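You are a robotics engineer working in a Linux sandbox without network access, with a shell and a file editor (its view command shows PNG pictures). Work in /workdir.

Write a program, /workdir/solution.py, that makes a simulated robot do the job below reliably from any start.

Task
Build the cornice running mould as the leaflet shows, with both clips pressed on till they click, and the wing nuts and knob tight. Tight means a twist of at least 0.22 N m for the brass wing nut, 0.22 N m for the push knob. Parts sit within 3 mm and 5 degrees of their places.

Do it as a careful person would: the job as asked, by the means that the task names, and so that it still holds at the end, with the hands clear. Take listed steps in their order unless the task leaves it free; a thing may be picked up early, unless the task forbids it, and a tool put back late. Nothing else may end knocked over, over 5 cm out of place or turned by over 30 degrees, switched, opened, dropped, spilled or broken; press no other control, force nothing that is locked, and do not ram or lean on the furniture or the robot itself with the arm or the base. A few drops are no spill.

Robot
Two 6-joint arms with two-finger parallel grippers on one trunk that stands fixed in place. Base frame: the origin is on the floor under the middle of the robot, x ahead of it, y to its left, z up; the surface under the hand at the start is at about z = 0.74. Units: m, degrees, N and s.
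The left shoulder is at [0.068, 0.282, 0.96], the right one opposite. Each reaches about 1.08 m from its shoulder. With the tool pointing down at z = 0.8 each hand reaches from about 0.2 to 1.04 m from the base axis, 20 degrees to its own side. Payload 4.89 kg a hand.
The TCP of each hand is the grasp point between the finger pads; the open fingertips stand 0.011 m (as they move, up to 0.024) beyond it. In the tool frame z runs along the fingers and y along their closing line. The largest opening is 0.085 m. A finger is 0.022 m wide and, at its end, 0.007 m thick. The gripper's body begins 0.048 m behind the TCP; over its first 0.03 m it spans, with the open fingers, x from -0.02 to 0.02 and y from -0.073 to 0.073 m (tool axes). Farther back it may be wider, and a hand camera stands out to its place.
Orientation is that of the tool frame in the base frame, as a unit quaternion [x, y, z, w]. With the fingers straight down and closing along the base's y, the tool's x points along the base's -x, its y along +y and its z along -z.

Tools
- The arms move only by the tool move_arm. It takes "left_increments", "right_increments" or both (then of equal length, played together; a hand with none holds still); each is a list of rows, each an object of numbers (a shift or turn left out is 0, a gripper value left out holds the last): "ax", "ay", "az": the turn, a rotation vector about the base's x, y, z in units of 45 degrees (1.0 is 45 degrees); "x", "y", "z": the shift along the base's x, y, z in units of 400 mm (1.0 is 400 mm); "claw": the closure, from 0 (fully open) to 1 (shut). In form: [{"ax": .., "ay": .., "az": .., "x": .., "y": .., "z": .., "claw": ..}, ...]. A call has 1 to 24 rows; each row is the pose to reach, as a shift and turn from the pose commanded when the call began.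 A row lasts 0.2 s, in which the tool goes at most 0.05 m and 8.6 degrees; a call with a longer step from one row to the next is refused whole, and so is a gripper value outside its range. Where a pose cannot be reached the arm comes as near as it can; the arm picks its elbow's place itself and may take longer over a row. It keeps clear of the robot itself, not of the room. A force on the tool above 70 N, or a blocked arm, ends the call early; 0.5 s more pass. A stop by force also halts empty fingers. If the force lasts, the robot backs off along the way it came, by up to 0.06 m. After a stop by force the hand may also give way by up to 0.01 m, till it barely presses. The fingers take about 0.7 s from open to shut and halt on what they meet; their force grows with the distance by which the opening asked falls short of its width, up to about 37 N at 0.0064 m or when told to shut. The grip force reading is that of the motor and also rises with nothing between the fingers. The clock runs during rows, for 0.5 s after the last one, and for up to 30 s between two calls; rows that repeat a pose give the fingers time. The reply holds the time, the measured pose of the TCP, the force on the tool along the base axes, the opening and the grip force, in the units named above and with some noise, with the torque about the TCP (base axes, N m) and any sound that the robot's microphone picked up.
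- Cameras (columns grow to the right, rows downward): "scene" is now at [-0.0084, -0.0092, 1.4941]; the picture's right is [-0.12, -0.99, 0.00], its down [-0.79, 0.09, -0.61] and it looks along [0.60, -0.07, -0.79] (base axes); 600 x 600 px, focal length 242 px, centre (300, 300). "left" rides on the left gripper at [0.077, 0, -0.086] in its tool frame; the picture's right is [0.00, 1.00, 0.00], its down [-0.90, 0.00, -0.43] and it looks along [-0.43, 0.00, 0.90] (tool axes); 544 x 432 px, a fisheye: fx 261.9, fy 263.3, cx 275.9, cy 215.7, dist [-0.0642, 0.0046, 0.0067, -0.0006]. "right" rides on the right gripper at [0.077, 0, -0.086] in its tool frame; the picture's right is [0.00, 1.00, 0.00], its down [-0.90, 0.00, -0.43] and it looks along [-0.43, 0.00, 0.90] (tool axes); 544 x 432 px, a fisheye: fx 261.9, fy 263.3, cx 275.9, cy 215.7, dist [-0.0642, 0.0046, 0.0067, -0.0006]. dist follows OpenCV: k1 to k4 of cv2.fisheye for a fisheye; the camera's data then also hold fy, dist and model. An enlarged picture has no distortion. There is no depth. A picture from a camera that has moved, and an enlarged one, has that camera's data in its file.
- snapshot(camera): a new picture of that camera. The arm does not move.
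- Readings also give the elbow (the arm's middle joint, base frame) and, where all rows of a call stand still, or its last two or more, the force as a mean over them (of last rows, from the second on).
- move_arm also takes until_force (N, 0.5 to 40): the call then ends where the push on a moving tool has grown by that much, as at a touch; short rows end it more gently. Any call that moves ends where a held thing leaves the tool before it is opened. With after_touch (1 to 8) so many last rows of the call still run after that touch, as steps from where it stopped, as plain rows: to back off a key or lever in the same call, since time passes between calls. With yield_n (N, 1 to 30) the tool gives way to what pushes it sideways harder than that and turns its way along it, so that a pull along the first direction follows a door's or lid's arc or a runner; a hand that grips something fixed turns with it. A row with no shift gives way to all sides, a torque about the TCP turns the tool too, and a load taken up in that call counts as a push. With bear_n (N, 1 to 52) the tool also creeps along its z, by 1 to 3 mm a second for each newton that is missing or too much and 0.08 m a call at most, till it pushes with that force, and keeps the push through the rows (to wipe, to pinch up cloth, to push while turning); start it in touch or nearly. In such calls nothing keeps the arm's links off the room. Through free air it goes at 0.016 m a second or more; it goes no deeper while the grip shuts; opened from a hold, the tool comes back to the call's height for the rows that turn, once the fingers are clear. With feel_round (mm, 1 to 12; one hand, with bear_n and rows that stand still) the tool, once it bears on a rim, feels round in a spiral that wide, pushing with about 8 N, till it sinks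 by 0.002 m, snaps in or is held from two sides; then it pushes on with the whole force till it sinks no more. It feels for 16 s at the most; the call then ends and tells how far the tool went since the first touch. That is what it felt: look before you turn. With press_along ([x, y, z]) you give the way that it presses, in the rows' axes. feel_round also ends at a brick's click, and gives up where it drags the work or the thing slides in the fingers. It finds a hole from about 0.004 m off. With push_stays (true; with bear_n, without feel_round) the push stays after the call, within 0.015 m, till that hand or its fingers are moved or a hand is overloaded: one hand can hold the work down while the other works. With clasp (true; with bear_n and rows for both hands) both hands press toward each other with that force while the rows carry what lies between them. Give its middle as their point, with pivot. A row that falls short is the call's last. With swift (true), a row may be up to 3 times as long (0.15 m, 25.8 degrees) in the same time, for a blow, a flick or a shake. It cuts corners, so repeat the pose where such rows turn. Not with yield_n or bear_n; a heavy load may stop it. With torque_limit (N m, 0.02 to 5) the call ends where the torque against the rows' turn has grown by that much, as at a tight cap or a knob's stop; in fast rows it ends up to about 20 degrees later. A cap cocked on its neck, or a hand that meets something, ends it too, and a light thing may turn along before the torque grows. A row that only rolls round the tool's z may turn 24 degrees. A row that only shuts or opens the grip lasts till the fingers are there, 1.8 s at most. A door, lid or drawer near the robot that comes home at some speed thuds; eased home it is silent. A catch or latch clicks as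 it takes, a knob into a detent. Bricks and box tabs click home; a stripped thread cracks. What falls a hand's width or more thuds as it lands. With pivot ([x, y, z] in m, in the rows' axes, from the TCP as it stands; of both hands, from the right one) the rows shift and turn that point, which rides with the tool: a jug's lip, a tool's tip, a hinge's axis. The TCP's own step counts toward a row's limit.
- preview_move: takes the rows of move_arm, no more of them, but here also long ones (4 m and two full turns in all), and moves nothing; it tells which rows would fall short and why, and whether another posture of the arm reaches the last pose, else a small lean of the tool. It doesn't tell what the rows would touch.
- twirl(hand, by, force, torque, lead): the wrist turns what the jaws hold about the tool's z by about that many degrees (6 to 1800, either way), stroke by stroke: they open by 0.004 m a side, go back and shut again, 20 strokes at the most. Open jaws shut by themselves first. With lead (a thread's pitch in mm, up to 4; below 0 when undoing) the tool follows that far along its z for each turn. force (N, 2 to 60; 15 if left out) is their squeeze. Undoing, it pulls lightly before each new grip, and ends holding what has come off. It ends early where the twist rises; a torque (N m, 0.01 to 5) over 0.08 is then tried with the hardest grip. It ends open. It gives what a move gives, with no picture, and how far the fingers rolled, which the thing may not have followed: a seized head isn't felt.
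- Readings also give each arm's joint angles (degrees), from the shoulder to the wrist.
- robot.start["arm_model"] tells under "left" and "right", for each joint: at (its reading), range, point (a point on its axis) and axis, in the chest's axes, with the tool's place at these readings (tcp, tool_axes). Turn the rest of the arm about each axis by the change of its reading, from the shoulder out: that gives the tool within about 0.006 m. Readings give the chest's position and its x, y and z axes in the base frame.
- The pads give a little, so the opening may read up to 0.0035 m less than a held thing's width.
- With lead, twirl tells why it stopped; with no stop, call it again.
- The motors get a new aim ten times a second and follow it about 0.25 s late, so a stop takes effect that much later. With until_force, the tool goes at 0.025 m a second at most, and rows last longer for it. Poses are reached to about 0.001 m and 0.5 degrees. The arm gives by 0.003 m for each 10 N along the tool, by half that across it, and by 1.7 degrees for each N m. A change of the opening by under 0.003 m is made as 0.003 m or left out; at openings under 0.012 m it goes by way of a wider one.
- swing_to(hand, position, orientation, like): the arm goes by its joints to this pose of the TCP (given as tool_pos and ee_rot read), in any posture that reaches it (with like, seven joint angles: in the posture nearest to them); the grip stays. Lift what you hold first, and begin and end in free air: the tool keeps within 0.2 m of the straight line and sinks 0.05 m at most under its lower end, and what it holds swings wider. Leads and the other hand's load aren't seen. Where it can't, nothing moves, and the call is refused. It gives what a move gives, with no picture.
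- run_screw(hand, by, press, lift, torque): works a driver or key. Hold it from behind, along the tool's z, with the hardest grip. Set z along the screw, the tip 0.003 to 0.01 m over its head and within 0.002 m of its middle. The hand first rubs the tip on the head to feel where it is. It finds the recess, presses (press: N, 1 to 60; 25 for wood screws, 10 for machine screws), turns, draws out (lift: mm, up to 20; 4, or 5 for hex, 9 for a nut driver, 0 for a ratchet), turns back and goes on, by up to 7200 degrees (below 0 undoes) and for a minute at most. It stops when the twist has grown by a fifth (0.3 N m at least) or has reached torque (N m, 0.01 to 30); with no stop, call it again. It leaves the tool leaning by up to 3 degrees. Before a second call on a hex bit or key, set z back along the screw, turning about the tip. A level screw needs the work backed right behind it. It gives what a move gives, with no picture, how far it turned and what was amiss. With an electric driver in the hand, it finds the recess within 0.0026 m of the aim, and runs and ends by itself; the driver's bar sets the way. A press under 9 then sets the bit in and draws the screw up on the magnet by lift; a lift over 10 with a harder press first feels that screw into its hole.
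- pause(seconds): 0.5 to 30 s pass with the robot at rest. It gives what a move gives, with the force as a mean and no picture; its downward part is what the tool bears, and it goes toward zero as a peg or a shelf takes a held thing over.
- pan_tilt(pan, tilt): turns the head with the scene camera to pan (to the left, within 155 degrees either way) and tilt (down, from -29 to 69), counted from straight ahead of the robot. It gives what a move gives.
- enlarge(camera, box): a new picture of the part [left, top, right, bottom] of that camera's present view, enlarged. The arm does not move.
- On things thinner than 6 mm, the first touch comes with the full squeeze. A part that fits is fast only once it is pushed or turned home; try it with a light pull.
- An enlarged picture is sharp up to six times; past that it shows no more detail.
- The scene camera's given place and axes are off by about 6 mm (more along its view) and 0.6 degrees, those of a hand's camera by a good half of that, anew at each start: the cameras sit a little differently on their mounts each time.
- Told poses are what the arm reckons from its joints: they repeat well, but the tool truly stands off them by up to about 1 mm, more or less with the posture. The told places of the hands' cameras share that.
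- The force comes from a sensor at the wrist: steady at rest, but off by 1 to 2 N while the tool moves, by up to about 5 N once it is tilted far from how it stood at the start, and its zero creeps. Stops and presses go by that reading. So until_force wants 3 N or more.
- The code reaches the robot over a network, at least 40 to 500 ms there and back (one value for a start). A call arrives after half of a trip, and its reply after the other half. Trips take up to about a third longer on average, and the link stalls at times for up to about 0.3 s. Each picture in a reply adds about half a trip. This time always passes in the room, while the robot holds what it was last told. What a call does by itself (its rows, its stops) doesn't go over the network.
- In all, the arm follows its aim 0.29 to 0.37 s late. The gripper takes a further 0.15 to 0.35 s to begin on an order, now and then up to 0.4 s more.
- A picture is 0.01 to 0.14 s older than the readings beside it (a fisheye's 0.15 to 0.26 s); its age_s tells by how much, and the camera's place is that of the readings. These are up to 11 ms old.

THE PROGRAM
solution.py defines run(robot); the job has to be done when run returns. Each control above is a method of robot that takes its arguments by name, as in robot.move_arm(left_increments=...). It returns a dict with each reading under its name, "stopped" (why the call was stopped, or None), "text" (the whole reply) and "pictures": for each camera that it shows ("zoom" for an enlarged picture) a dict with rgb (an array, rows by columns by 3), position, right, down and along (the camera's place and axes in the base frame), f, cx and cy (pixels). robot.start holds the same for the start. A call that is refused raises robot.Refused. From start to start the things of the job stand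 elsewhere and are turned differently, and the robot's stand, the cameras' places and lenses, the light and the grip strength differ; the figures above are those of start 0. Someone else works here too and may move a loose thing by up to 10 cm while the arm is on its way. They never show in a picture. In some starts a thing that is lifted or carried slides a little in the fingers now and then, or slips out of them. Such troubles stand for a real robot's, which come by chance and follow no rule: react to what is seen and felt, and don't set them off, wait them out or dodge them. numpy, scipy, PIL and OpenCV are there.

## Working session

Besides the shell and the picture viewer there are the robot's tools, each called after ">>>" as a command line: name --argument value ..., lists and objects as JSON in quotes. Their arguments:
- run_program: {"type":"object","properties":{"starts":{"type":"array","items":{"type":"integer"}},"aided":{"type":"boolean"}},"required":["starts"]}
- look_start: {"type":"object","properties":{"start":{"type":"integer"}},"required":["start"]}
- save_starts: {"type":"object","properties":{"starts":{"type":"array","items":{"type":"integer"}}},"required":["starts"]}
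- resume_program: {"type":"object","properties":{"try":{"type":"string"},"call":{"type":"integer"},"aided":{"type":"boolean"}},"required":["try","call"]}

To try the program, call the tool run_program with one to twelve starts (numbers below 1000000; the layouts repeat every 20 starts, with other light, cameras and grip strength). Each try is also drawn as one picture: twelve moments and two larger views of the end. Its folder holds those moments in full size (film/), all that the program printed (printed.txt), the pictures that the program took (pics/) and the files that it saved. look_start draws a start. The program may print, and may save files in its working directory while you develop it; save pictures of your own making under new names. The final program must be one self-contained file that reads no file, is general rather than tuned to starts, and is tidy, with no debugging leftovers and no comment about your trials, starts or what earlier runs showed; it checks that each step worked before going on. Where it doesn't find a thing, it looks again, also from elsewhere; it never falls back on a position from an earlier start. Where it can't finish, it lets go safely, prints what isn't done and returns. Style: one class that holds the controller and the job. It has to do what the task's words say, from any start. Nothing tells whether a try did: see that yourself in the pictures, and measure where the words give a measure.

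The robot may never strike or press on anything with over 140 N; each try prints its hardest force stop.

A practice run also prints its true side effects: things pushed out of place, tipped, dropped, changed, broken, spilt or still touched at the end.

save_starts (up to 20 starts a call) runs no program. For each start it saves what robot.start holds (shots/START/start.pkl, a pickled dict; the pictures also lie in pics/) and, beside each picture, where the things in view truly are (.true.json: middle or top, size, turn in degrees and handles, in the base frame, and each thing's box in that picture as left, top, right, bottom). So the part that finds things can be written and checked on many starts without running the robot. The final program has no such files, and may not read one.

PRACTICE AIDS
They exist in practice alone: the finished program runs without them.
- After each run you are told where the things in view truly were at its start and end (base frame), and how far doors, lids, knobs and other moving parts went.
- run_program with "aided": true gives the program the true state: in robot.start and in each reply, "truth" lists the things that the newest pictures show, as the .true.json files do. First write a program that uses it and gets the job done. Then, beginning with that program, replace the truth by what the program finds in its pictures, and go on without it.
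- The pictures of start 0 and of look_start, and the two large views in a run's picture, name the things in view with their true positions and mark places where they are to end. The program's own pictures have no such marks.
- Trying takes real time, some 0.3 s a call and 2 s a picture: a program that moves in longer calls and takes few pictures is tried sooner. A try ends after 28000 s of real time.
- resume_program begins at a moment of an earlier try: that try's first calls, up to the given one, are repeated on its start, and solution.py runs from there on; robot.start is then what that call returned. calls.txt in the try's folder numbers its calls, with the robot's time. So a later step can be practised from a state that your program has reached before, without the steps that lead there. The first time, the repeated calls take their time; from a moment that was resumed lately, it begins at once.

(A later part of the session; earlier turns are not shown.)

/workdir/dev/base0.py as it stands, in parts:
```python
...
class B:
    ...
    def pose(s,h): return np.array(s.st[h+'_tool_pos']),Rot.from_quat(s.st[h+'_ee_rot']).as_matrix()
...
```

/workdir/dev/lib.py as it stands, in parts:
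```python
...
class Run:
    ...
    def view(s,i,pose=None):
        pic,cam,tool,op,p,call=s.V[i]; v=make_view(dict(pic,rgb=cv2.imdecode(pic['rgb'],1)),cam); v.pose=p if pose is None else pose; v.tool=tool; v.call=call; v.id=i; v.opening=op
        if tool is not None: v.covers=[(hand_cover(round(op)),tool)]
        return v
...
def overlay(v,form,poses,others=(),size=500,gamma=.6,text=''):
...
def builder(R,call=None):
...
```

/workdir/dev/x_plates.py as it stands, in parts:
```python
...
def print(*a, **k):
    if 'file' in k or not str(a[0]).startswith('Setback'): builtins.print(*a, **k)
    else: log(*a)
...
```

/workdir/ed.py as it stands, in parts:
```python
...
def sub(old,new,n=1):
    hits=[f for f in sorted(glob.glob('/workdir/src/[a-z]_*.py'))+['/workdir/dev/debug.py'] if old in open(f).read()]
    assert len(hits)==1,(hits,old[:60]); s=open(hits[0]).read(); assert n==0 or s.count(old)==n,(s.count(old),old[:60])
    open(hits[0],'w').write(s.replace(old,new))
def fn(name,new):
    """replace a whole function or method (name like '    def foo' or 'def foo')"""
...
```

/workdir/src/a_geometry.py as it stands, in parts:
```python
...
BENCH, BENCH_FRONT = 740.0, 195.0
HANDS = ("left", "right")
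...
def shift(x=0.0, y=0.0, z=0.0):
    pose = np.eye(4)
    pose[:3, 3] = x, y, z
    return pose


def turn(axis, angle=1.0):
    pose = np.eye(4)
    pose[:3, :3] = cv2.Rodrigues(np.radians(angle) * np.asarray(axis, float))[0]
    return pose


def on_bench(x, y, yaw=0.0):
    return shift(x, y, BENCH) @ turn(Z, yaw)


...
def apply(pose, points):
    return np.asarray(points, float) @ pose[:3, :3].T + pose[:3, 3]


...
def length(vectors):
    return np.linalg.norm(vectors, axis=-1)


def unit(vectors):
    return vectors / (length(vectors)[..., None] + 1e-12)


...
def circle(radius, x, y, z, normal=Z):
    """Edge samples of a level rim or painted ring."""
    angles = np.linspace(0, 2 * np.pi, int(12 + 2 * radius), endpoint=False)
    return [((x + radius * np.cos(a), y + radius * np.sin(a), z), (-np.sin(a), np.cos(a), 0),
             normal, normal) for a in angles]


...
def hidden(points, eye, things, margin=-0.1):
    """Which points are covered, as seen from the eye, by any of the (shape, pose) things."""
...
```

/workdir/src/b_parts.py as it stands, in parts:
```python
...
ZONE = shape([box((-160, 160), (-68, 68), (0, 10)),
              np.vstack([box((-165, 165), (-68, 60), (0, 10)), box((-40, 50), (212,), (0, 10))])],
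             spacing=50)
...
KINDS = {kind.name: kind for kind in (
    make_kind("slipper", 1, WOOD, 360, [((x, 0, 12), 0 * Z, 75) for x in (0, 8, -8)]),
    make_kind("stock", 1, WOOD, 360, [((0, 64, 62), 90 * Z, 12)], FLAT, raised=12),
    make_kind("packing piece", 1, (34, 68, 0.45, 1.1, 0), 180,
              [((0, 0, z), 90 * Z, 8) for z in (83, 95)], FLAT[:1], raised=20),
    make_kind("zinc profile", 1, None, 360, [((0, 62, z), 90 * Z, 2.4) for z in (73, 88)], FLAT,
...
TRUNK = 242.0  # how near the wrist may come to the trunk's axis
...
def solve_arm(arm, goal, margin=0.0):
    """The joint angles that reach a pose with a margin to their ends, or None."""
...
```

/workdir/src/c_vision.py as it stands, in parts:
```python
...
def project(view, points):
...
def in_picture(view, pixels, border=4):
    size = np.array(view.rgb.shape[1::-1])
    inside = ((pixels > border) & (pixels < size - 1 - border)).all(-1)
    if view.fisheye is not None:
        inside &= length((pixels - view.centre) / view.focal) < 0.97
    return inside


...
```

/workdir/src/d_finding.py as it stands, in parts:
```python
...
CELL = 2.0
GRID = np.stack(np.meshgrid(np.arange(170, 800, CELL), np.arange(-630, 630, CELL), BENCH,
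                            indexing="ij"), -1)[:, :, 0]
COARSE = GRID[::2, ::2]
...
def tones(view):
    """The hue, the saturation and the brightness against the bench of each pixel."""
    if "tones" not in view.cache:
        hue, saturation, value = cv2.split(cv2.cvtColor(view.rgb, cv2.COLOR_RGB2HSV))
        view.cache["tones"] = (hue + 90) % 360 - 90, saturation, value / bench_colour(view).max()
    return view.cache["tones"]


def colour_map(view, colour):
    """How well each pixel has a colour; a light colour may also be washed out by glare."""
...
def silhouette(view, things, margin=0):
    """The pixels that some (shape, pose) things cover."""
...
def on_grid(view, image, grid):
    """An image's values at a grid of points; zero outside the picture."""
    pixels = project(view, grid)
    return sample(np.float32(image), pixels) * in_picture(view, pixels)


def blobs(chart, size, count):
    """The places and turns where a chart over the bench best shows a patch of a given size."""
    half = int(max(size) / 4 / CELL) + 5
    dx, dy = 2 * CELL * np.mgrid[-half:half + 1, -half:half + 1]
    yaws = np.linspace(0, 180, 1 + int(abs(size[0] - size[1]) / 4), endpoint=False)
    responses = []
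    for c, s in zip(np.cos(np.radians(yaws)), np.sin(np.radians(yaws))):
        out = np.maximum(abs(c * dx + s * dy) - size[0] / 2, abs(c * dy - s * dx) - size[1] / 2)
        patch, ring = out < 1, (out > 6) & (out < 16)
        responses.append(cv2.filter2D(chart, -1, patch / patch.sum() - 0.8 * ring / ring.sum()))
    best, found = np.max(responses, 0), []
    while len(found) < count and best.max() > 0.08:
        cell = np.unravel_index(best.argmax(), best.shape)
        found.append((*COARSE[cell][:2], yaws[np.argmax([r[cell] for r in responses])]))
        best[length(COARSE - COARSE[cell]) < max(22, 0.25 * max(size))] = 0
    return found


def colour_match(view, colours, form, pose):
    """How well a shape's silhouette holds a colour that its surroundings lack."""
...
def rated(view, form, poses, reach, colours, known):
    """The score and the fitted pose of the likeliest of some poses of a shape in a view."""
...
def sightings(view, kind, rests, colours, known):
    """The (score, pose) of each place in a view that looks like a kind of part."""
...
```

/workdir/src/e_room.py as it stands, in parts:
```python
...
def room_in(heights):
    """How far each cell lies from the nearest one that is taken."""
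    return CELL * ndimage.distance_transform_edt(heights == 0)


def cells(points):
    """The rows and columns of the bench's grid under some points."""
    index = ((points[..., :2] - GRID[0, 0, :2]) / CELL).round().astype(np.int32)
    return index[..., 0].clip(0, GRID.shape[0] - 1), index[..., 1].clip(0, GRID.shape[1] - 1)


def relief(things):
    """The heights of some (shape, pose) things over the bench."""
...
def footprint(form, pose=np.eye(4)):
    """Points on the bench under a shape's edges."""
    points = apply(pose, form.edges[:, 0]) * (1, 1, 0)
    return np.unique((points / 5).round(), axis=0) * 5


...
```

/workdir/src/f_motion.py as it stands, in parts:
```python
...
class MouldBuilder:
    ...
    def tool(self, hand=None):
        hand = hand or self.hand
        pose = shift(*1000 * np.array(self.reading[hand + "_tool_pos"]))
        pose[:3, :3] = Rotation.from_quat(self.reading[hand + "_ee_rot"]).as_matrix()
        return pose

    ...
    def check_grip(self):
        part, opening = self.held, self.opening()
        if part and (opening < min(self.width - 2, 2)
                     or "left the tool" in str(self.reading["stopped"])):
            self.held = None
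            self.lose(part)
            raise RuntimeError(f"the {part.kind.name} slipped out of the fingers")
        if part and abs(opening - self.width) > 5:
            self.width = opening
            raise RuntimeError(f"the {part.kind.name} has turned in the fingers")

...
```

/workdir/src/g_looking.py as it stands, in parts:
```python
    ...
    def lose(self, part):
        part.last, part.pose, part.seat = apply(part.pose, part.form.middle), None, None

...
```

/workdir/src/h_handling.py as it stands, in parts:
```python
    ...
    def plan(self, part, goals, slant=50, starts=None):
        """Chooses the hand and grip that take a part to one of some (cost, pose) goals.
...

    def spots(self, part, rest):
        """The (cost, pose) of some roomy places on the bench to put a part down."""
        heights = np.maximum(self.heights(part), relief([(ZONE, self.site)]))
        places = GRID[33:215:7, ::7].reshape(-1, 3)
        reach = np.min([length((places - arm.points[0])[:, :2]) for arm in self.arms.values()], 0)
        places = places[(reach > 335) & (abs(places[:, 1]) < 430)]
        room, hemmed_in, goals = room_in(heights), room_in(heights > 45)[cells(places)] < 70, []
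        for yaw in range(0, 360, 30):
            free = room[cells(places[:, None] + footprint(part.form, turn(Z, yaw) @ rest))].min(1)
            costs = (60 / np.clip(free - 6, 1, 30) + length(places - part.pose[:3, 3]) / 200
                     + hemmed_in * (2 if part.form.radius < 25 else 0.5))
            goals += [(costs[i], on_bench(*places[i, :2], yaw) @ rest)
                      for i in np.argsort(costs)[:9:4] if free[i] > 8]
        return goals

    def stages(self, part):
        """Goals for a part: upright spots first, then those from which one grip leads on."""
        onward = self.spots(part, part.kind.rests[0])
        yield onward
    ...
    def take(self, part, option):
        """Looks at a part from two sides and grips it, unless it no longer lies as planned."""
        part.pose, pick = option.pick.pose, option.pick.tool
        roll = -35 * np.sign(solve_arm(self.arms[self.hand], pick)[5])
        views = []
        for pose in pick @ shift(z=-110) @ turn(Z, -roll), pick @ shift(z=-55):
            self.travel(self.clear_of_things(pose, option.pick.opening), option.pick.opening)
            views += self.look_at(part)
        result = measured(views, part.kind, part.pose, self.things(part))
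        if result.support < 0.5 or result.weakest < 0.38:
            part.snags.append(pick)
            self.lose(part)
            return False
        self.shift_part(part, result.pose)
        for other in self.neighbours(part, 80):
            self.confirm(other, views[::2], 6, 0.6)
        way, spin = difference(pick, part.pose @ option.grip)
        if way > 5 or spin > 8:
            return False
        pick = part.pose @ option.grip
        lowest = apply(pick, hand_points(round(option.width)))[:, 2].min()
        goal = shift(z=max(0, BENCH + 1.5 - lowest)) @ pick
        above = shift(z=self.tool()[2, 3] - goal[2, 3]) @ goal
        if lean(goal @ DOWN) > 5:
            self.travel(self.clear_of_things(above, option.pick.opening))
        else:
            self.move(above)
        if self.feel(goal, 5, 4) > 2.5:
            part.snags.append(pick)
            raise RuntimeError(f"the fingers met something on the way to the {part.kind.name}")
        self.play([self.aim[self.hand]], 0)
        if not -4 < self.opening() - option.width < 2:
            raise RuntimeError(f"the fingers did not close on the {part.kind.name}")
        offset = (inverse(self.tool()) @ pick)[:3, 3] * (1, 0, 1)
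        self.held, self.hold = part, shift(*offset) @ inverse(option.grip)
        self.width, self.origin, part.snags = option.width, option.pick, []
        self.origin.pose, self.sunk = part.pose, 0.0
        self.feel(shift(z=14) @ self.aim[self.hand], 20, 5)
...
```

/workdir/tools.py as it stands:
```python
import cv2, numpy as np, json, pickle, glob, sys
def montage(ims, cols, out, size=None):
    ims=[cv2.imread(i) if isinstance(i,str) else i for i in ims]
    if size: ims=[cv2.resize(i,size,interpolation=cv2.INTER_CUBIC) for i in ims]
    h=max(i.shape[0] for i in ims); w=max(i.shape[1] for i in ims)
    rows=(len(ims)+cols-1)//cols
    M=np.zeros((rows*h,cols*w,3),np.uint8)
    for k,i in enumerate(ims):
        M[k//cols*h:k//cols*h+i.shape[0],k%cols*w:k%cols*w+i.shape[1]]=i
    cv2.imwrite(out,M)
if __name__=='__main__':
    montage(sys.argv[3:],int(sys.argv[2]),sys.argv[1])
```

```bash
cd /workdir && cat er.sh; grep -n "STEP green side's wing" runs/028_start44/dev.txt | head -2; n=$(grep -n "STEP green side's wing" runs/028_start44/dev.txt | head -1 | cut -d: -f1); sed -n "$n,+32p" runs/028_start44/dev.txt | cut -c1-170; echo; ./er.sh runs/028_start58 6 2 | cut -c1-260
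```

```text
#!/bin/bash
# er.sh RUN [before] [max]: context of setbacks
d=$(ls -d /workdir/runs/*$1 | tail -1)
grep -v "${X:-fit#\|line_up\|found\|mount\|TRUE}" $d/dev.txt | grep -m ${3:-1} -B${2:-4} "${P:-!!}" | sed "s/stopped in row//; s/move_arm//; s/'until_force': //; s/'torque_limit': //; s/ hand)//; s/  */ /g" | cut -c1-${W:-190}
399:[564 957s] STEP green side's wing nut
481:[717 1167s] STEP green side's wing nut
[564 957s] STEP green side's wing nut
[564 957s]  plan wing nut (233.6,-23.8,0.0 y-64.2 l0.0) -> None
[566 957s]  plan wing nut (233.6,-23.8,0.0 y-64.2 l0.0) -> left c5.4 w16 o38 (235.7,-28.1,28.5 y-64.2 l15.0) (238.4,-32.2,28.5 y-60.0 l15.0)
[572 967s]    fit#249 measured wing nut s0.69/0.60 n566 d[-0.1  0.4  1.2] r[-0.3  0.1 -0. ]
[572 967s]    fit#250 measured wing nut s0.69/0.61 n568 d[0.  0.  0.1] r[ 0.1 -0.5  0.1]
[572 967s]    fit#251 measured wing nut s0.68/0.55 n568 d[ 0. -0.  0.] r[-0.   0.   0.2]
[576 976s]  take wing nut True o16.1
[578 978s]    fit#252 watch_hold wing nut s0.71/0.71 n117 d[-0.3  0.4  0. ] r[0.  0.  0.6]
[578 978s]    fit#253 watch_hold wing nut s0.74/0.74 n116 d[ 0.1  0.1 -0.2] r[-0.   0.2 -0. ]
[581 983s]   move_arm {'until_force': 4} (238.4,-32.0,28.7 y-59.5 l15.1) F[-0.8, -0.8, 0.7] M[0.08, -0.1, -0.06] o16.1 stopped in row 8 (left hand): touch 
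[582 984s]  put_down (236.0,-28.0,0.0 y-60.0 l0.0)
[582 984s]  plan wing nut (236.0,-28.0,0.0 y-60.0 l0.0) -> None
[584 984s]  plan wing nut (236.0,-28.0,0.0 y-60.0 l0.0) -> left c5.4 w16 o38 (238.4,-32.2,28.5 y-60.0 l15.0) (238.4,-32.2,28.5 y-60.0 l15.0)
[591 993s]    fit#254 measured wing nut s0.71/0.64 n570 d[0.7 0.7 0. ] r[-0.4 -0.5  0.5]
[591 993s]    fit#255 measured wing nut s0.71/0.64 n570 d[-0.  0. -0.] r[-0.1 -0.1  0. ]
[591 993s]    fit#256 measured wing nut s0.71/0.63 n570 d[-0. -0.  0.] r[0. 0. 0.]
[595 1002s]  take wing nut True o16.1
[597 1003s]    fit#257 watch_hold wing nut s0.75/0.75 n117 d[-0.3  0.5  0. ] r[0.  0.  0.6]
[597 1003s]    fit#258 watch_hold wing nut s0.78/0.78 n115 d[-0.1  0.1  0.1] r[ 0.   0.3 -0.1]
[600 1009s]   move_arm {'until_force': 4} (237.8,-32.4,28.5 y-59.3 l15.1) F[-0.8, -0.7, 0.9] M[0.07, -0.1, -0.05] o16.1 stopped in row 8 (left hand): touch 
[601 1010s]  put_down (236.0,-28.0,0.0 y-60.0 l0.0)
[601 1010s]  plan wing nut (236.0,-28.0,0.0 y-60.0 l0.0) -> None
[603 1010s]  plan wing nut (236.0,-28.0,0.0 y-60.0 l0.0) -> left c5.4 w16 o38 (238.4,-32.2,28.5 y-60.0 l15.0) (238.4,-32.2,28.5 y-60.0 l15.0)
[610 1018s]    fit#259 measured wing nut s0.67/0.59 n566 d[-0.1  0.   0.4] r[-0.3 -0.1  0.6]
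[610 1018s]    fit#260 measured wing nut s0.67/0.60 n570 d[-0.  0.  0.] r[-0.2 -0.3  0. ]
[610 1018s]    fit#261 measured wing nut s0.67/0.59 n566 d[0. 0. 0.] r[-0. -0.  0.]
[614 1027s]  take wing nut True o16.1
[616 1029s]    fit#262 watch_hold wing nut s0.73/0.73 n117 d[-0.4  0.4  0. ] r[0.  0.  0.6]
[616 1029s]    fit#263 watch_hold wing nut s0.75/0.75 n116 d[ 0.1  0.1 -0.2] r[0.  0.2 0.1]
[619 1034s]   move_arm {'until_force': 4} (238.4,-32.2,28.1 y-59.4 l15.2) F[-0.8, -0.4, 0.6] M[0.01, -0.1, -0.06] o16.1 stopped in row 7 (left hand): touch 
[620 1036s]  put_down (236.0,-28.0,0.0 y-60.0 l0.0)
[620 1036s]  plan wing nut (236.0,-28.0,0.0 y-60.0 l0.0) -> None
[622 1036s]  plan wing nut (236.0,-28.0,0.0 y-60.0 l0.0) -> left c5.4 w16 o38 (238.4,-32.2,28.5 y-60.0 l15.0) (238.4,-32.2,28.5 y-60.0 l15.0)
ls: cannot access '/workdir/runs/*runs/028_start58': No such file or directory
grep: /dev.txt: No such file or directory
```

```bash
cd /workdir && W=330 ./er.sh 028_start58 5 3; echo ----; X="line_up\|found\|mount\|TRUE" W=150 ./er.sh 028_start67 22 1
```

```text
[136 258s] push_home short -0.2
[139 261s] STEP green side's cheek block
[141 261s] plan cheek block (482.4,-349.3,0.0 y158.7 l0.0) -> right c3.4 w30 o52 (482.4,-349.3,34.7 y68.7 l0.0) (280.4,-77.4,54.7 y0.3 l0.0)
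[151 278s] take cheek block True o29.9
[152 280s] {} (447.3,-247.4,128.4 y48.3 l0.2) F[0.1, -0.8, 0.3] M[0.14, 0.03, -0.01] o0.0 7 (right: the held thing left the tool; the commanded pose is now the measured one 
[152 280s] !! follow the cheek block slipped out of the fingers (447.3,-247.4,128.4 y48.3 l0.2) (280.0,-77.4,109.9 y0.3 l0.0)
--
[181 335s] {4} (490.3,-360.8,26.6 y60.2 l14.9) F[0.6, -0.7, 1.3] M[0.18, 0.05, -0.04] o64.1 7 (right: touch 
[182 336s] put_down (478.0,-381.3,15.0 y176.6 l90.0)
[182 336s] plan cheek block (478.0,-381.3,15.0 y176.6 l90.0) -> None
[184 336s] plan cheek block (478.0,-381.3,15.0 y176.6 l90.0) -> right c10.1 w64 o85 (493.7,-354.2,19.8 y-120.0 l45.0) (492.2,-347.6,31.3 y30.0 l45.0)
[186 343s] {} (530.8,-286.8,127.1 y-170.5 l45.1) F[1.6, -0.6, 1.2] M[0.18, 0.08, -0.16] o85.3 {'right hand out of reach, approached as far as the arm can': 'row 20 (row 20: joint 6 at its end (1 is at the shoulder); short by 0.002 m and 5.0 degrees)'}
[186 343s] !! follow the arm did not get through (530.8,-286.8,127.1 y-170.5 l45.1) (532.5,-286.8,110.4 y-164.7 l45.0)
[188 346s] STEP green side's cheek block
[188 346s] plan cheek block (478.0,-381.3,15.0 y176.6 l90.0) -> None
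[190 346s] plan cheek block (478.0,-381.3,15.0 y176.6 l90.0) -> right c10.1 w64 o85 (493.7,-354.2,19.8 y-120.0 l45.0) (492.2,-347.6,31.3 y30.0 l45.0)
[191 348s] {} (531.2,-284.7,186.8 y-170.4 l45.4) F[1.4, -0.9, 0.8] M[0.2, 0.1, -0.12] o85.3 {'right hand out of reach, approached as far as the arm can': 'row 1 (row 1: joint 6 at its end (1 is at the shoulder); short by 0.033 m and 3.0 degrees)'}
[191 348s] !! follow the arm did not get through (531.2,-284.7,186.8 y-170.4 l45.4) (532.5,-286.8,110.4 y-164.7 l45.0)
----
[129 309s] fit#154 measured wing nut s0.30/0.17 n504 d[ 0.7 1.1 -9.8] r[2. 0.6 1. ]
[129 309s] fit#155 measured wing nut s0.31/0.15 n584 d[ 0.7 0.6 -1.2] r[1.4 0.3 1. ]
[129 309s] fit#156 measured wing nut s0.25/0.14 n550 d[-1.2 -0.5 0. ] r[-0. 0. -1.2]
[129 309s] fit#157 measured wing nut s0.29/0.18 n522 d[-1.8 1.5 -3.8] r[-1.2 0.9 0.8]
[129 309s] fit#158 measured wing nut s0.29/0.19 n552 d[-0.1 -0. -0. ] r[-0.3 -0.3 0.4]
[129 309s] fit#159 measured wing nut s0.26/0.14 n552 d[-0.2 -0.5 0. ] r[ 0. 0. -0.1]
[129 309s] fit#160 measured wing nut s0.24/0.15 n632 d[-1.7 1.9 2.1] r[ 2.8 -0.3 0.1]
[129 309s] fit#161 measured wing nut s0.25/0.16 n632 d[ 0.2 -0. -0.9] r[1.3 0.3 0.1]
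[129 309s] fit#162 measured wing nut s0.21/0.10 n590 d[-0.2 0.6 0. ] r[-0. 0. 0.6]
[129 309s] fit#163 measured wing nut s0.23/0.12 n628 d[-0.6 -0.4 0.9] r[-1.7 1. -1.6]
[129 309s] fit#164 measured wing nut s0.24/0.14 n644 d[0. 0.3 1.7] r[-0.9 1.9 -1.3]
[129 309s] fit#165 measured wing nut s0.23/0.13 n562 d[0.2 0.8 0. ] r[ 0. -0. -0.3]
[129 309s] fit#166 measured wing nut s0.21/0.11 n560 d[ 0.1 -0.3 -4.1] r[2.2 3.4 0.6]
[129 309s] fit#167 measured wing nut s0.22/0.13 n572 d[-0. -0.1 -0.9] r[1.1 1.2 0.7]
[129 309s] fit#168 measured wing nut s0.24/0.13 n530 d[-0. 0.4 0. ] r[-0. -0. 2.4]
[129 309s] fit#169 measured wing nut s0.21/0.13 n568 d[ 0.5 -3.1 -2.5] r[-3.3 -1.5 1.7]
[129 309s] fit#170 measured wing nut s0.23/0.13 n570 d[-0.5 0.3 1.8] r[-0.7 -1.3 2.4]
[129 309s] fit#171 measured wing nut s0.24/0.13 n528 d[-0.1 0.6 0. ] r[-0. 0. 0.7]
[129 309s] fit#172 measured wing nut s0.27/0.20 n528 d[-0.8 2.4 -8. ] r[-0.4 0.2 -0.1]
[129 309s] fit#173 measured wing nut s0.29/0.20 n532 d[ 0.1 -0.1 -1.3] r[-0.7 -1.5 -0. ]
[129 309s] fit#174 measured wing nut s0.23/0.16 n530 d[-0. 0.5 0. ] r[ 0. -0. 0.2]
[129 309s] examine wing nut (404.3,-221.2,7.7 y179.2 l88.1) -> None
[129 309s] !! search the wing nut is nowhere to be seen o85.3
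```

```bash
cd /workdir && cat dev/lib.py | cut -c1-200 | head -50; grep "examine\|search\|found\|Setback" runs/028_start67/dev.txt | cut -c1-130 | head -50
```

```text
import pickle,time,sys,glob,json,os
exec(compile(''.join(open(_f).read() for _f in sorted(glob.glob('/workdir/src/[a-z]_*.py'))),'/workdir/solution.py','exec'))
sys.path.insert(0,'/workdir')
from tools import montage
np.set_printoptions(precision=2,suppress=True,linewidth=170)
KIND={'mould slipper':'slipper','cheek block':'cheek block','mould stock':'stock','zinc cornice profile':'zinc profile','packing piece':'packing piece','red pillar':'red pillar','green pillar':'green 
def true_things(T):
    out=[]
    for t in T:
        if t['name'] in KIND:
            k=KIND[t['name']]
            out.append((k,shift(*1000*np.array(t['centre']))@turn(Z,t['yaw'])@shift(*-SHAPES[k].middle),t['tilt']))
    return out
def draw(v,things,scale=1.5,col=(0,255,0),gamma=1):
    im=cv2.resize((255*(v.rgb[...,::-1].clip(0,255)/255)**gamma).astype('u1'),None,fx=scale,fy=scale,interpolation=cv2.INTER_CUBIC)
    for f,p in things:
        e=visible_edges(v,f,p,things)
        for u in (project(v,apply(p,e[:,0]))+.5)*scale-.5:
            x,y=np.round(u).astype(int); im[y:y+1+(scale>2),x:x+1+(scale>2)]=col
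    return im
def load8(s):
    log=pickle.load(open(f'/workdir/runs/008_start{s}/log.pkl','rb')); V=[]
    for tag,cam,pic,T,tool,op in log:
        v=make_view(pic,cam); v.tag=tag; v.tool=tool
        if tool is not None: v.covers=[(hand_cover(round(op)),tool)]
        V.append(v)
    return V,true_things(log[0][3])
def form_of(n): return RACK if n=='rack' else SHAPES[n]
class Run:
    def __init__(s,name):
        s.dir=sorted(glob.glob(f'/workdir/runs/*{name}'))[-1]; s.V,s.F=pickle.load(open(s.dir+'/log.pkl','rb'))
    def view(s,i,pose=None):
        pic,cam,tool,op,p,call=s.V[i]; v=make_view(dict(pic,rgb=cv2.imdecode(pic['rgb'],1)),cam); v.pose=p if pose is None else pose; v.tool=tool; v.call=call; v.id=i; v.opening=op
        if tool is not None: v.covers=[(hand_cover(round(op)),tool)]
        return v
    def fit(s,k):
        f=SimpleNamespace(**s.F[k]); f.views=[s.view(*a) for a in f.views]; f.form=SHAPES[f.name]; f.others=[(form_of(n),p) for n,p in f.others]; return f
    def show(s,k,which=-1,size=500,gamma=.6,start=True):
        f=s.fit(k); v=moved_view(f.views[which],f.mount)
        return overlay(v,f.form,[(f.start,(0,0,255))]*start+[(f.pose,(0,255,0))],f.others,size,gamma,f'#{k}')
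def overlay(v,form,poses,others=(),size=500,gamma=.6,text=''):
    u=project(v,apply(poses[-1][0],form.corners)).clip(0,544); c=(u.min(0)+u.max(0))/2; w=np.ptp(u,axis=0).max()*1.15+30; k=size/w
    M=np.array([[k,0,size/2-k*c[0]],[0,k,size/2-k*c[1]]])
    im=cv2.warpAffine((255*(v.rgb[...,::-1].clip(0,255)/255)**gamma).astype('u1'),M,(size,size),flags=cv2.INTER_CUBIC)
    for p,col in poses:
        e=visible_edges(v,form,p,others)
        for x,y in np.round(project(v,apply(p,e[:,0]))*k+M[:,2]).astype(int):
            if 0<=x<size and 0<=y<size: im[y:y+2,x:x+2]=col
    cv2.putText(im,text,(4,18),0,.6,(0,255,255),1); return im
def builder(R,call=None):
[64 145s]  examine wing nut (723.7,155.1,16.2 y-46.1 l136.6) -> None
[73 169s]  examine wing nut (417.3,-456.3,16.6 y91.1 l140.1) -> None
[95 225s]  examine wing nut (518.4,-480.5,20.0 y-147.4 l176.1) -> None
[102 242s]  examine wing nut (681.8,129.6,17.1 y86.2 l144.5) -> None
[109 259s]  examine wing nut (515.3,-532.0,17.0 y-13.3 l143.5) -> None
[116 276s]  examine wing nut (710.3,179.3,20.0 y-117.1 l176.7) -> None
[122 291s]  examine wing nut (669.3,-18.3,16.4 y58.9 l138.0) -> None
[129 309s]  examine wing nut (404.3,-221.2,7.7 y179.2 l88.1) -> None
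[129 309s] !! search the wing nut is nowhere to be seen o85.3
[195 447s]  examine wing nut (724.4,154.5,16.2 y-46.4 l136.5) -> None
[204 471s]  examine wing nut (416.7,-456.4,16.7 y90.9 l140.5) -> None
[226 528s]  examine wing nut (518.2,-480.7,20.0 y-148.0 l177.0) -> None
[232 542s]  examine wing nut (403.8,-221.1,7.6 y-179.8 l87.9) -> None
[238 559s]  examine wing nut (517.0,-532.2,16.9 y-13.4 l142.9) -> None
[245 576s]  examine wing nut (710.2,179.4,20.0 y-117.7 l175.7) -> None
[251 591s]  examine wing nut (689.4,-39.0,16.4 y-106.6 l138.1) -> None
[258 609s]  examine wing nut (481.3,-477.6,20.0 y-149.7 l176.6) -> None
[258 609s] !! search the wing nut is nowhere to be seen o85.3
[324 745s]  examine wing nut (232.6,-300.5,16.7 y14.4 l141.1) -> (235.7,-303.7,0.0 y-176.1 l0.0)
[324 745s]  search wing nut (235.7,-303.7,0.0 y-176.1 l0.0)
[324 745s]   found slipper (355.1,60.0,0.0 y-90.2 l0.0)
[324 745s]   found stock (371.2,259.6,12.0 y-90.1 l0.0)
[324 745s]   found packing piece (371.1,380.2,12.0 y89.8 l0.0)
[324 745s]   found zinc profile (370.8,319.3,12.0 y-90.1 l0.0)
[324 745s]   found brace (649.4,-222.6,0.0 y8.7 l0.0)
[324 745s]   found brace (532.6,110.5,0.0 y178.0 l0.0)
[324 745s]   found cheek block (259.4,-70.9,0.0 y-65.3 l0.0)
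[324 745s]   found cheek block (264.4,123.1,0.0 y22.8 l0.0)
[324 745s]   found red pillar (534.1,133.7,10.3 y103.3 l75.4)
[324 745s]   found green pillar (503.0,-212.4,0.0 y-0.6 l0.0)
[324 745s]   found knob (447.3,-72.4,0.0 y13.2 l0.0)
[324 745s]   found clip (486.0,202.3,0.0 y124.1 l0.0)
[324 745s]   found clip (606.3,155.3,0.0 y142.0 l0.0)
[324 745s]   found wing nut (235.7,-303.7,0.0 y-176.1 l0.0)
[324 745s]   found wing nut (575.6,-119.9,0.0 y103.5 l0.0)
[619 1174s]  examine red pillar (530.2,134.3,12.8 y-66.2 l91.4) -> (530.9,133.9,12.0 y-4.6 l90.0)
[619 1174s]  search red pillar (530.9,133.9,12.0 y-4.6 l90.0)
```

```bash
cd /workdir && tail -n +50 dev/lib.py | cut -c1-220; cat > dev/t25.py <<'E'
exec(open('/workdir/dev/lib.py').read())
R=Run('028_start67'); kind=KINDS['wing nut']; P=on_bench(235.7,-303.7,-176)
ims=[]
for i in range(len(R.V)):
    if R.V[i][5]>129: break
    v=R.view(i); u=project(v,P[:3,3]+10*Z)
    if in_picture(v,u) and not hidden(np.array([P[:3,3]+10*Z]),v.pose[:3,3],v.covers)[0]:
        col=colour_map(v,kind.colour)*(1-silhouette(v,v.covers,1))
        f=[(round(s,2),length(p[:2,3]-P[:2,3]).round()) for s,p in sightings(v,kind,kind.rests[:1],col,()) if length(p[:2,3]-P[:2,3])<30]
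        m=silhouette(v,[(kind.form,P)])>0
        print(i,v.camera,v.call,u.round(),'steep',unit(v.pose[:3,3]-P[:3,3])[2].round(2),f,'rated',round(rated(v,kind.form,[P],8,col,())[0],2),'hsv',[np.percentile(t[m],[15,50,85]) for t in tones(v)])
        ims.append(overlay(v,kind.form,[(P,(0,255,0))],(),250,.6,str(i)))
cv2.imwrite('/workdir/tmp/a.png',np.hstack(ims[:6]))
E
python3 dev/t25.py
```

```text
def builder(R,call=None):
    fs=sorted(glob.glob(R.dir+'/state_*.pkl'),key=lambda f:int(f.split('_')[-1][:-4])); fs=[f for f in fs if call is None or int(f.split('_')[-1][:-4])<=call]
    st=pickle.load(open(fs[-1],'rb'))
    class Rb: start=pickle.load(open('/workdir/shots/0/start.pkl','rb'))
    m=MouldBuilder(Rb)
    for k,v in st.items():
        if k!='parts': setattr(m,k,v)
    for p,(pose,i) in zip(m.parts,st['parts']): p.pose=pose; p.seat=None if i is None else SEATS[i]
    m.rack=[(RACK,p) for p in st['rack_']]; m.use=lambda h:setattr(m,'hand',h); m.passable=lambda *g:True
    return m
def first_state(R): return min(int(f.split('_')[-1][:-4]) for f in glob.glob(R.dir+'/state_*.pkl'))
def survey_views(R,m):
    ids=[i for i,v in enumerate(R.V) if v[1]=='scene' and v[5]<=first_state(R)][-4:]
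    V=[R.view(i) for i in ids]; V=V[1:]+V[:1]
    for v in V: v.pose=v.told@m.mounts['scene']
    return V
def plan_view(V,maps=()):
    im=np.zeros(GRID.shape[:2]+(3,),np.float32)
    for v in V[::-1]:
        px=project(v,GRID); ok=in_picture(v,px); im[ok]=sample(v.rgb,px)[ok]
    im=(255*(im[...,::-1].clip(0,255)/255)**.6).astype('u1').copy()
    for c,col in maps: cv2.drawContours(im,cv2.findContours(np.uint8(c>0),cv2.RETR_LIST,cv2.CHAIN_APPROX_NONE)[0],-1,col,1)
    return im[::-1,::-1][40:]
0 scene 4 [389. 344.] steep 0.88 [(np.float64(0.7), np.float64(8.0))] rated 0.71 hsv [array([ 40.3 ,  50.24, 215.39]), array([0.12, 0.36, 0.44]), array([0.81, 1.17, 2.59])]
3 scene 7 [345. 470.] steep 0.88 [] rated 0.75 hsv [array([ 27.39,  46.93, 220.3 ]), array([0.17, 0.53, 0.87]), array([0.37, 0.7 , 3.29])]
11 right 26 [522. 202.] steep 0.52 [] rated 0.67 hsv [array([ 45.6 ,  51.59, 214.3 ]), array([0.13, 0.29, 0.72]), array([0.38, 0.57, 0.83])]
12 scene 30 [389. 344.] steep 0.88 [(np.float64(0.71), np.float64(8.0))] rated 0.74 hsv [array([ 39.07,  48.98, 218.86]), array([0.13, 0.35, 0.43]), array([0.82, 1.16, 2.62])]
15 scene 33 [345. 470.] steep 0.88 [] rated 0.75 hsv [array([ 27.77,  47.79, 219.7 ]), array([0.18, 0.53, 0.87]), array([0.37, 0.71, 3.29])]
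16 right 36 [332.  63.] steep 0.97 [] rated 0.74 hsv [array([49.53, 55.26, 80.01]), array([0.13, 0.4 , 0.53]), array([0.5 , 0.86, 1.44])]
24 scene 54 [389. 342.] steep 0.88 [(np.float64(0.73), np.float64(2.0))] rated 0.69 hsv [array([39.2 , 44.62, 51.94]), array([0.3 , 0.36, 0.44]), array([0.85, 1.51, 2.6 ])]
27 scene 57 [346. 470.] steep 0.88 [] rated 0.73 hsv [array([24.62, 40.41, 50.77]), array([0.47, 0.6 , 0.88]), array([0.36, 0.9 , 3.78])]
32 right 67 [333.  63.] steep 0.97 [] rated 0.72 hsv [array([ 50.73,  54.95, 120.64]), array([0.12, 0.39, 0.52]), array([0.49, 0.8 , 1.45])]
35 right 72 [457. 141.] steep 0.77 [(np.float64(0.67), np.float64(2.0))] rated 0.68 hsv [array([ 46.13,  50.47, 204.59]), array([0.19, 0.51, 0.79]), array([0.26, 0.45, 0.73])]
46 right 94 [494. 100.] steep 0.67 [] rated 0.62 hsv [array([ 40.89,  49.21, 208.09]), array([0.17, 0.48, 0.76]), array([0.32, 0.48, 0.73])]
54 right 108 [493. 102.] steep 0.68 [] rated 0.64 hsv [array([ 40.18,  48.25, 204.96]), array([0.17, 0.51, 0.79]), array([0.32, 0.48, 0.74])]
64 right 125 [150.  50.] steep 0.87 [] rated 0.72 hsv [array([21.41, 41.36, 44.09]), array([0.48, 0.66, 0.89]), array([0.12, 0.48, 0.86])]
66 right 128 [413.  62.] steep 0.86 [(np.float64(0.75), np.float64(0.0))] rated 0.77 hsv [array([35.69, 44.32, 47.7 ]), array([0.42, 0.6 , 0.8 ]), array([0.24, 0.46, 0.63])]
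```

View /workdir/tmp/a.png

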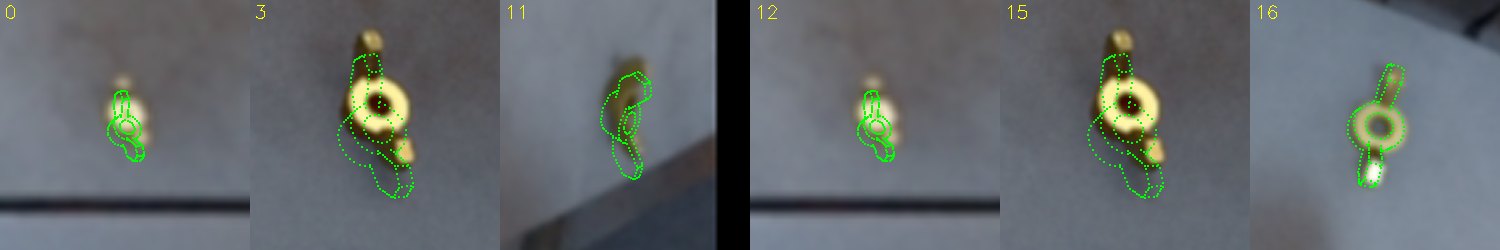

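```bash
cd /workdir && cat > dev/t26.py <<'E'
exec(open('/workdir/dev/lib.py').read())
R=Run('028_start67'); kind=KINDS['wing nut']; P=on_bench(235.7,-303.7,-176)
ims=[]
for i in (27,16):
    v=R.view(i); col=colour_map(v,kind.colour)*(1-silhouette(v,v.covers,1))
    rest=kind.rests[0]; size=np.ptp(apply(rest,kind.form.corners),axis=0)
    grid=COARSE+Z*5; steep=unit(v.pose[:3,3]-grid)[...,2]>.68
    chart=on_grid(v,col,grid)*steep*(grid[...,0]>BENCH_FRONT)
    b=np.array(blobs(chart,size[:2],60)); d=length(b[:,:2]-P[:2,3]); print(i,len(b),d.argmin(),d.min())
    im=cv2.cvtColor(np.uint8(255*chart),cv2.COLOR_GRAY2BGR)
    for x,y,_ in b[:13]: cv2.circle(im,(int((y+630)/4),int((x-170)/4)),4,(0,0,255))
    ims.append(np.hstack([cv2.resize(im[::-1,::-1][:,120:],(500,400)),cv2.resize(v.rgb[...,::-1].astype('u1'),(400,400))]))
cv2.imwrite('/workdir/tmp/a.png',np.vstack(ims))
E
python3 dev/t26.py
```

```text
27 60 21 3.252691193458135
16 60 30 2.4041630560342457
```

View /workdir/tmp/a.png

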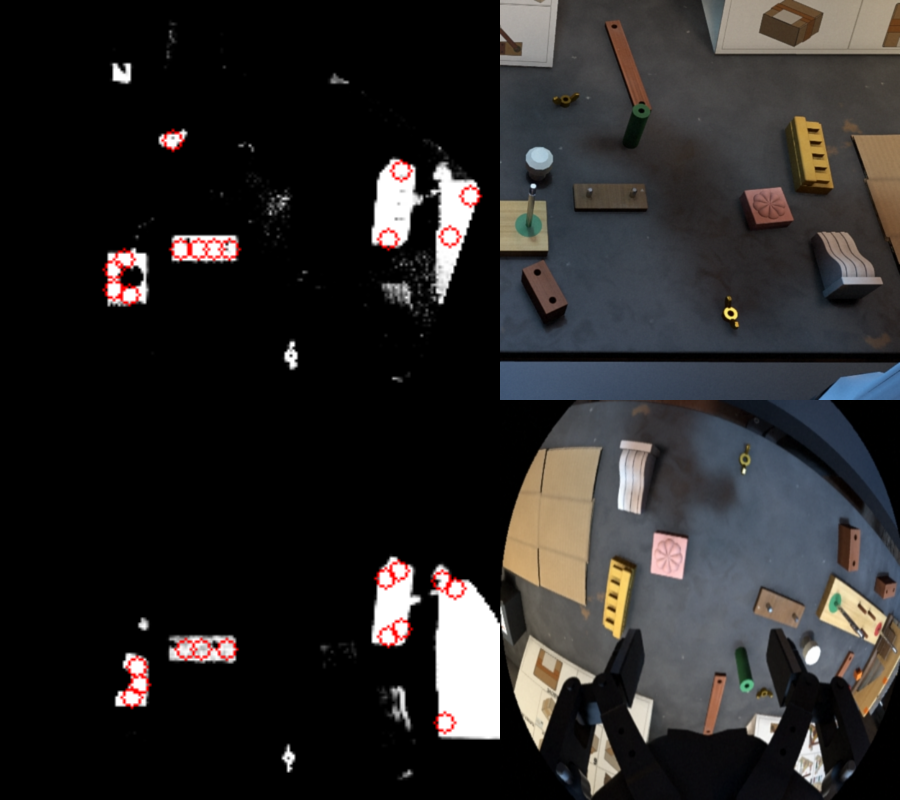

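```bash
cd /workdir && cat > dev/t27.py <<'E'
exec(open('/workdir/dev/lib.py').read())
R=Run('028_start58'); m=builder(R,190); 
part=[p for p in m.parts if p.kind.name=='cheek block' and not p.seat][0]
o=next(filter(None,(m.plan(part,g) for g in m.stages(part)))); arm=m.arms[o.hand]; pick=o.pick.tool
print(o.hand,o.cost,pick[:3,3],arm.limits.T)
print(solve_arm(arm,pick))
for z in (-110,-55):
  for r in (-35,0,35): print(z,r,solve_arm(arm,pick@shift(z=z)@turn(Z,r),-30))
for h in HANDS: print(h,m.arms[h].axes[5]@m.arms[h].tool[:3,2])
E
python3 dev/t27.py; cat ed.py
```

```text
right 10.122584927567349 [ 493.66 -354.2   759.81] [[-170.  -95.    2.  -66. -170. -175.]
 [ 170.  112.  164.  273.  170.  175.]]
[  8.62  34.73 111.38 114.17 123.57 138.46]
-110 -35 [ 14.39  32.56  97.5   95.09 120.36 109.15]
-110 0 [ 14.39  32.56  97.5   95.08 120.36 144.15]
-110 35 [ 14.39  32.55  97.5   95.08 120.36 179.15]
-55 -35 [ 11.65  33.06 104.88 104.36 121.92 106.5 ]
-55 0 [ 11.64  33.07 104.88 104.35 121.91 141.5 ]
-55 35 [ 11.64  33.06 104.88 104.35 121.9  176.5 ]
left -1.000000065000003
right 1.0000008188300074
import glob
def sub(old,new,n=1):
    hits=[f for f in sorted(glob.glob('/workdir/src/[a-z]_*.py'))+['/workdir/dev/debug.py'] if old in open(f).read()]
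    assert len(hits)==1,(hits,old[:60]); s=open(hits[0]).read(); assert n==0 or s.count(old)==n,(s.count(old),old[:60])
    open(hits[0],'w').write(s.replace(old,new))
def fn(name,new):
    """replace a whole function or method (name like '    def foo' or 'def foo')"""
    import re
    ind=len(name)-len(name.lstrip())
    for f in sorted(glob.glob('/workdir/src/[a-z]_*.py')):
        L=open(f).read().split('\n')
        for i,l in enumerate(L):
            if l.startswith(name+'('):
                j=i+1
                while j<len(L) and (not L[j].strip() or len(L[j])-len(L[j].lstrip())>ind): j+=1
                if new.strip():
                    while not L[j-1].strip(): j-=1
                    L[i:j]=new.strip('\n').split('\n')
                else: L[i:j]=[]
                open(f,'w').write('\n'.join(L)); return
    raise KeyError(name)
```

```bash
cd /workdir && cat > tmp/e.py <<'E'
from ed import *
fn("def blobs",'''
def blobs(chart, size, count):
    """The places and turns where a chart best shows a patch of a size, lone patches first."""
    half = int(max(size) / 4 / CELL) + 5
    dx, dy = 2 * CELL * np.mgrid[-half:half + 1, -half:half + 1]
    yaws = np.linspace(0, 180, 1 + int(abs(size[0] - size[1]) / 4), endpoint=False)
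    means, found, fresh = [], [], np.ones(chart.shape)
    for c, s in zip(np.cos(np.radians(yaws)), np.sin(np.radians(yaws))):
        out = np.maximum(abs(c * dx + s * dy) - size[0] / 2, abs(c * dy - s * dx) - size[1] / 2)
        means.append([cv2.filter2D(chart, -1, area / area.sum())
                      for area in (out < 1, (out > 6) & (out < 16))])
    for strictness, most in (2.5, count // 3), (0.8, count + count // 6):
        responses = np.array([inside - strictness * around for inside, around in means])
        while len(found) < most and (responses * fresh).max() > 0.08:
            index, row, column = np.unravel_index((responses * fresh).argmax(), responses.shape)
            found.append((*COARSE[row, column, :2], yaws[index]))
            fresh *= length(COARSE - COARSE[row, column]) >= max(22, 0.25 * max(size))
    return found
''')
sub('''        roll = -35 * np.sign(solve_arm(self.arms[self.hand], pick)[5])
        views = []
        for pose in pick @ shift(z=-110) @ turn(Z, -roll), pick @ shift(z=-55):
''','''        part.snags.append(pick)
        views, roll = [], -35 * np.sign(self.roll(pick))
        for pose in pick @ shift(z=-110) @ turn(Z, roll), pick @ shift(z=-55):
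''')
sub('''            part.snags.append(pick)
            self.lose(part)
''','''            self.lose(part)
''')
sub('''        if way > 5 or spin > 8:
            return False
''','''        if way > 5 or spin > 8:
            part.snags.pop()
            return False
''')
sub('''            part.snags.append(pick)
            raise RuntimeError(f"the fingers met''','''            raise RuntimeError(f"the fingers met''')
fn("    def spots",'''
    def spots(self, part, rest):
        """The (cost, pose) of some roomy places on the bench to put a part down."""
        heights = np.maximum(self.heights(part), relief([(ZONE, self.site)]))
        places = GRID[33:215:7, ::7].reshape(-1, 3)
        reach = np.min([length((places - arm.points[0])[:, :2]) for arm in self.arms.values()], 0)
        unchanged = (length(places - part.pose[:3, 3]) < 40) & (part.pose[2, 2] > 0.99)
        places = places[(reach > 335) & (length(places[:, :2]) > TRUNK + 20)
                        & (abs(places[:, 1]) < 430) & ~unchanged]
        room, hemmed_in, goals = room_in(heights), room_in(heights > 45)[cells(places)] < 70, []
        for yaw in range(0, 360, 30):
            free = room[cells(places[:, None] + footprint(part.form, turn(Z, yaw) @ rest))].min(1)
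            costs = (60 / np.clip(free - 6, 1, 30) + length(places - part.pose[:3, 3]) / 200
                     + hemmed_in * (2 if part.form.radius < 25 else 0.5))
            goals += [(costs[i], on_bench(*places[i, :2], yaw) @ rest)
                      for i in np.argsort(costs)[:9:4] if free[i] > 8]
        return goals
''')
E
PYTHONPATH=. python3 tmp/e.py && python3 dev/t26.py; ls dev; grep -c . dev/t2*.py | head -3; grep -h "Setback" runs/02[68]_*/printed.txt | sort | uniq -c | sort -rn
```

```text
27 70 1 3.252691193458135
16 70 3 2.4041630560342457
base0.py
c0.py
collect.py
debug.py
drops.py
lib.py
sf.py
t1.py
t10.py
t11.py
t12.py
t13.py
t14.py
t15.py
t16.py
t17.py
t18.py
t19.py
t2.py
t20.py
t21.py
t22.py
t23.py
t24.py
t25.py
t26.py
t27.py
t3.py
t4.py
t5.py
t6.py
t7.py
t8.py
t9.py
x_drag.py
x_plates.py
x_reach.py
dev/t2.py:43
dev/t20.py:11
dev/t21.py:25
      8 Setback: the green side's brace did not go home.
      7 Setback: the arm did not get through.
      6 Setback: the wing nut could not be picked up.
      2 Setback: the wing nut slipped out of the fingers.
      2 Setback: the wing nut is nowhere to be seen.
      1 Setback: the mould is not where it was.
      1 Setback: the fingers met something on the way to the brace.
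      1 Setback: the fingers did not close on the brace.
      1 Setback: the cheek block slipped out of the fingers.
      1 Setback: the brace slipped out of the fingers.
```

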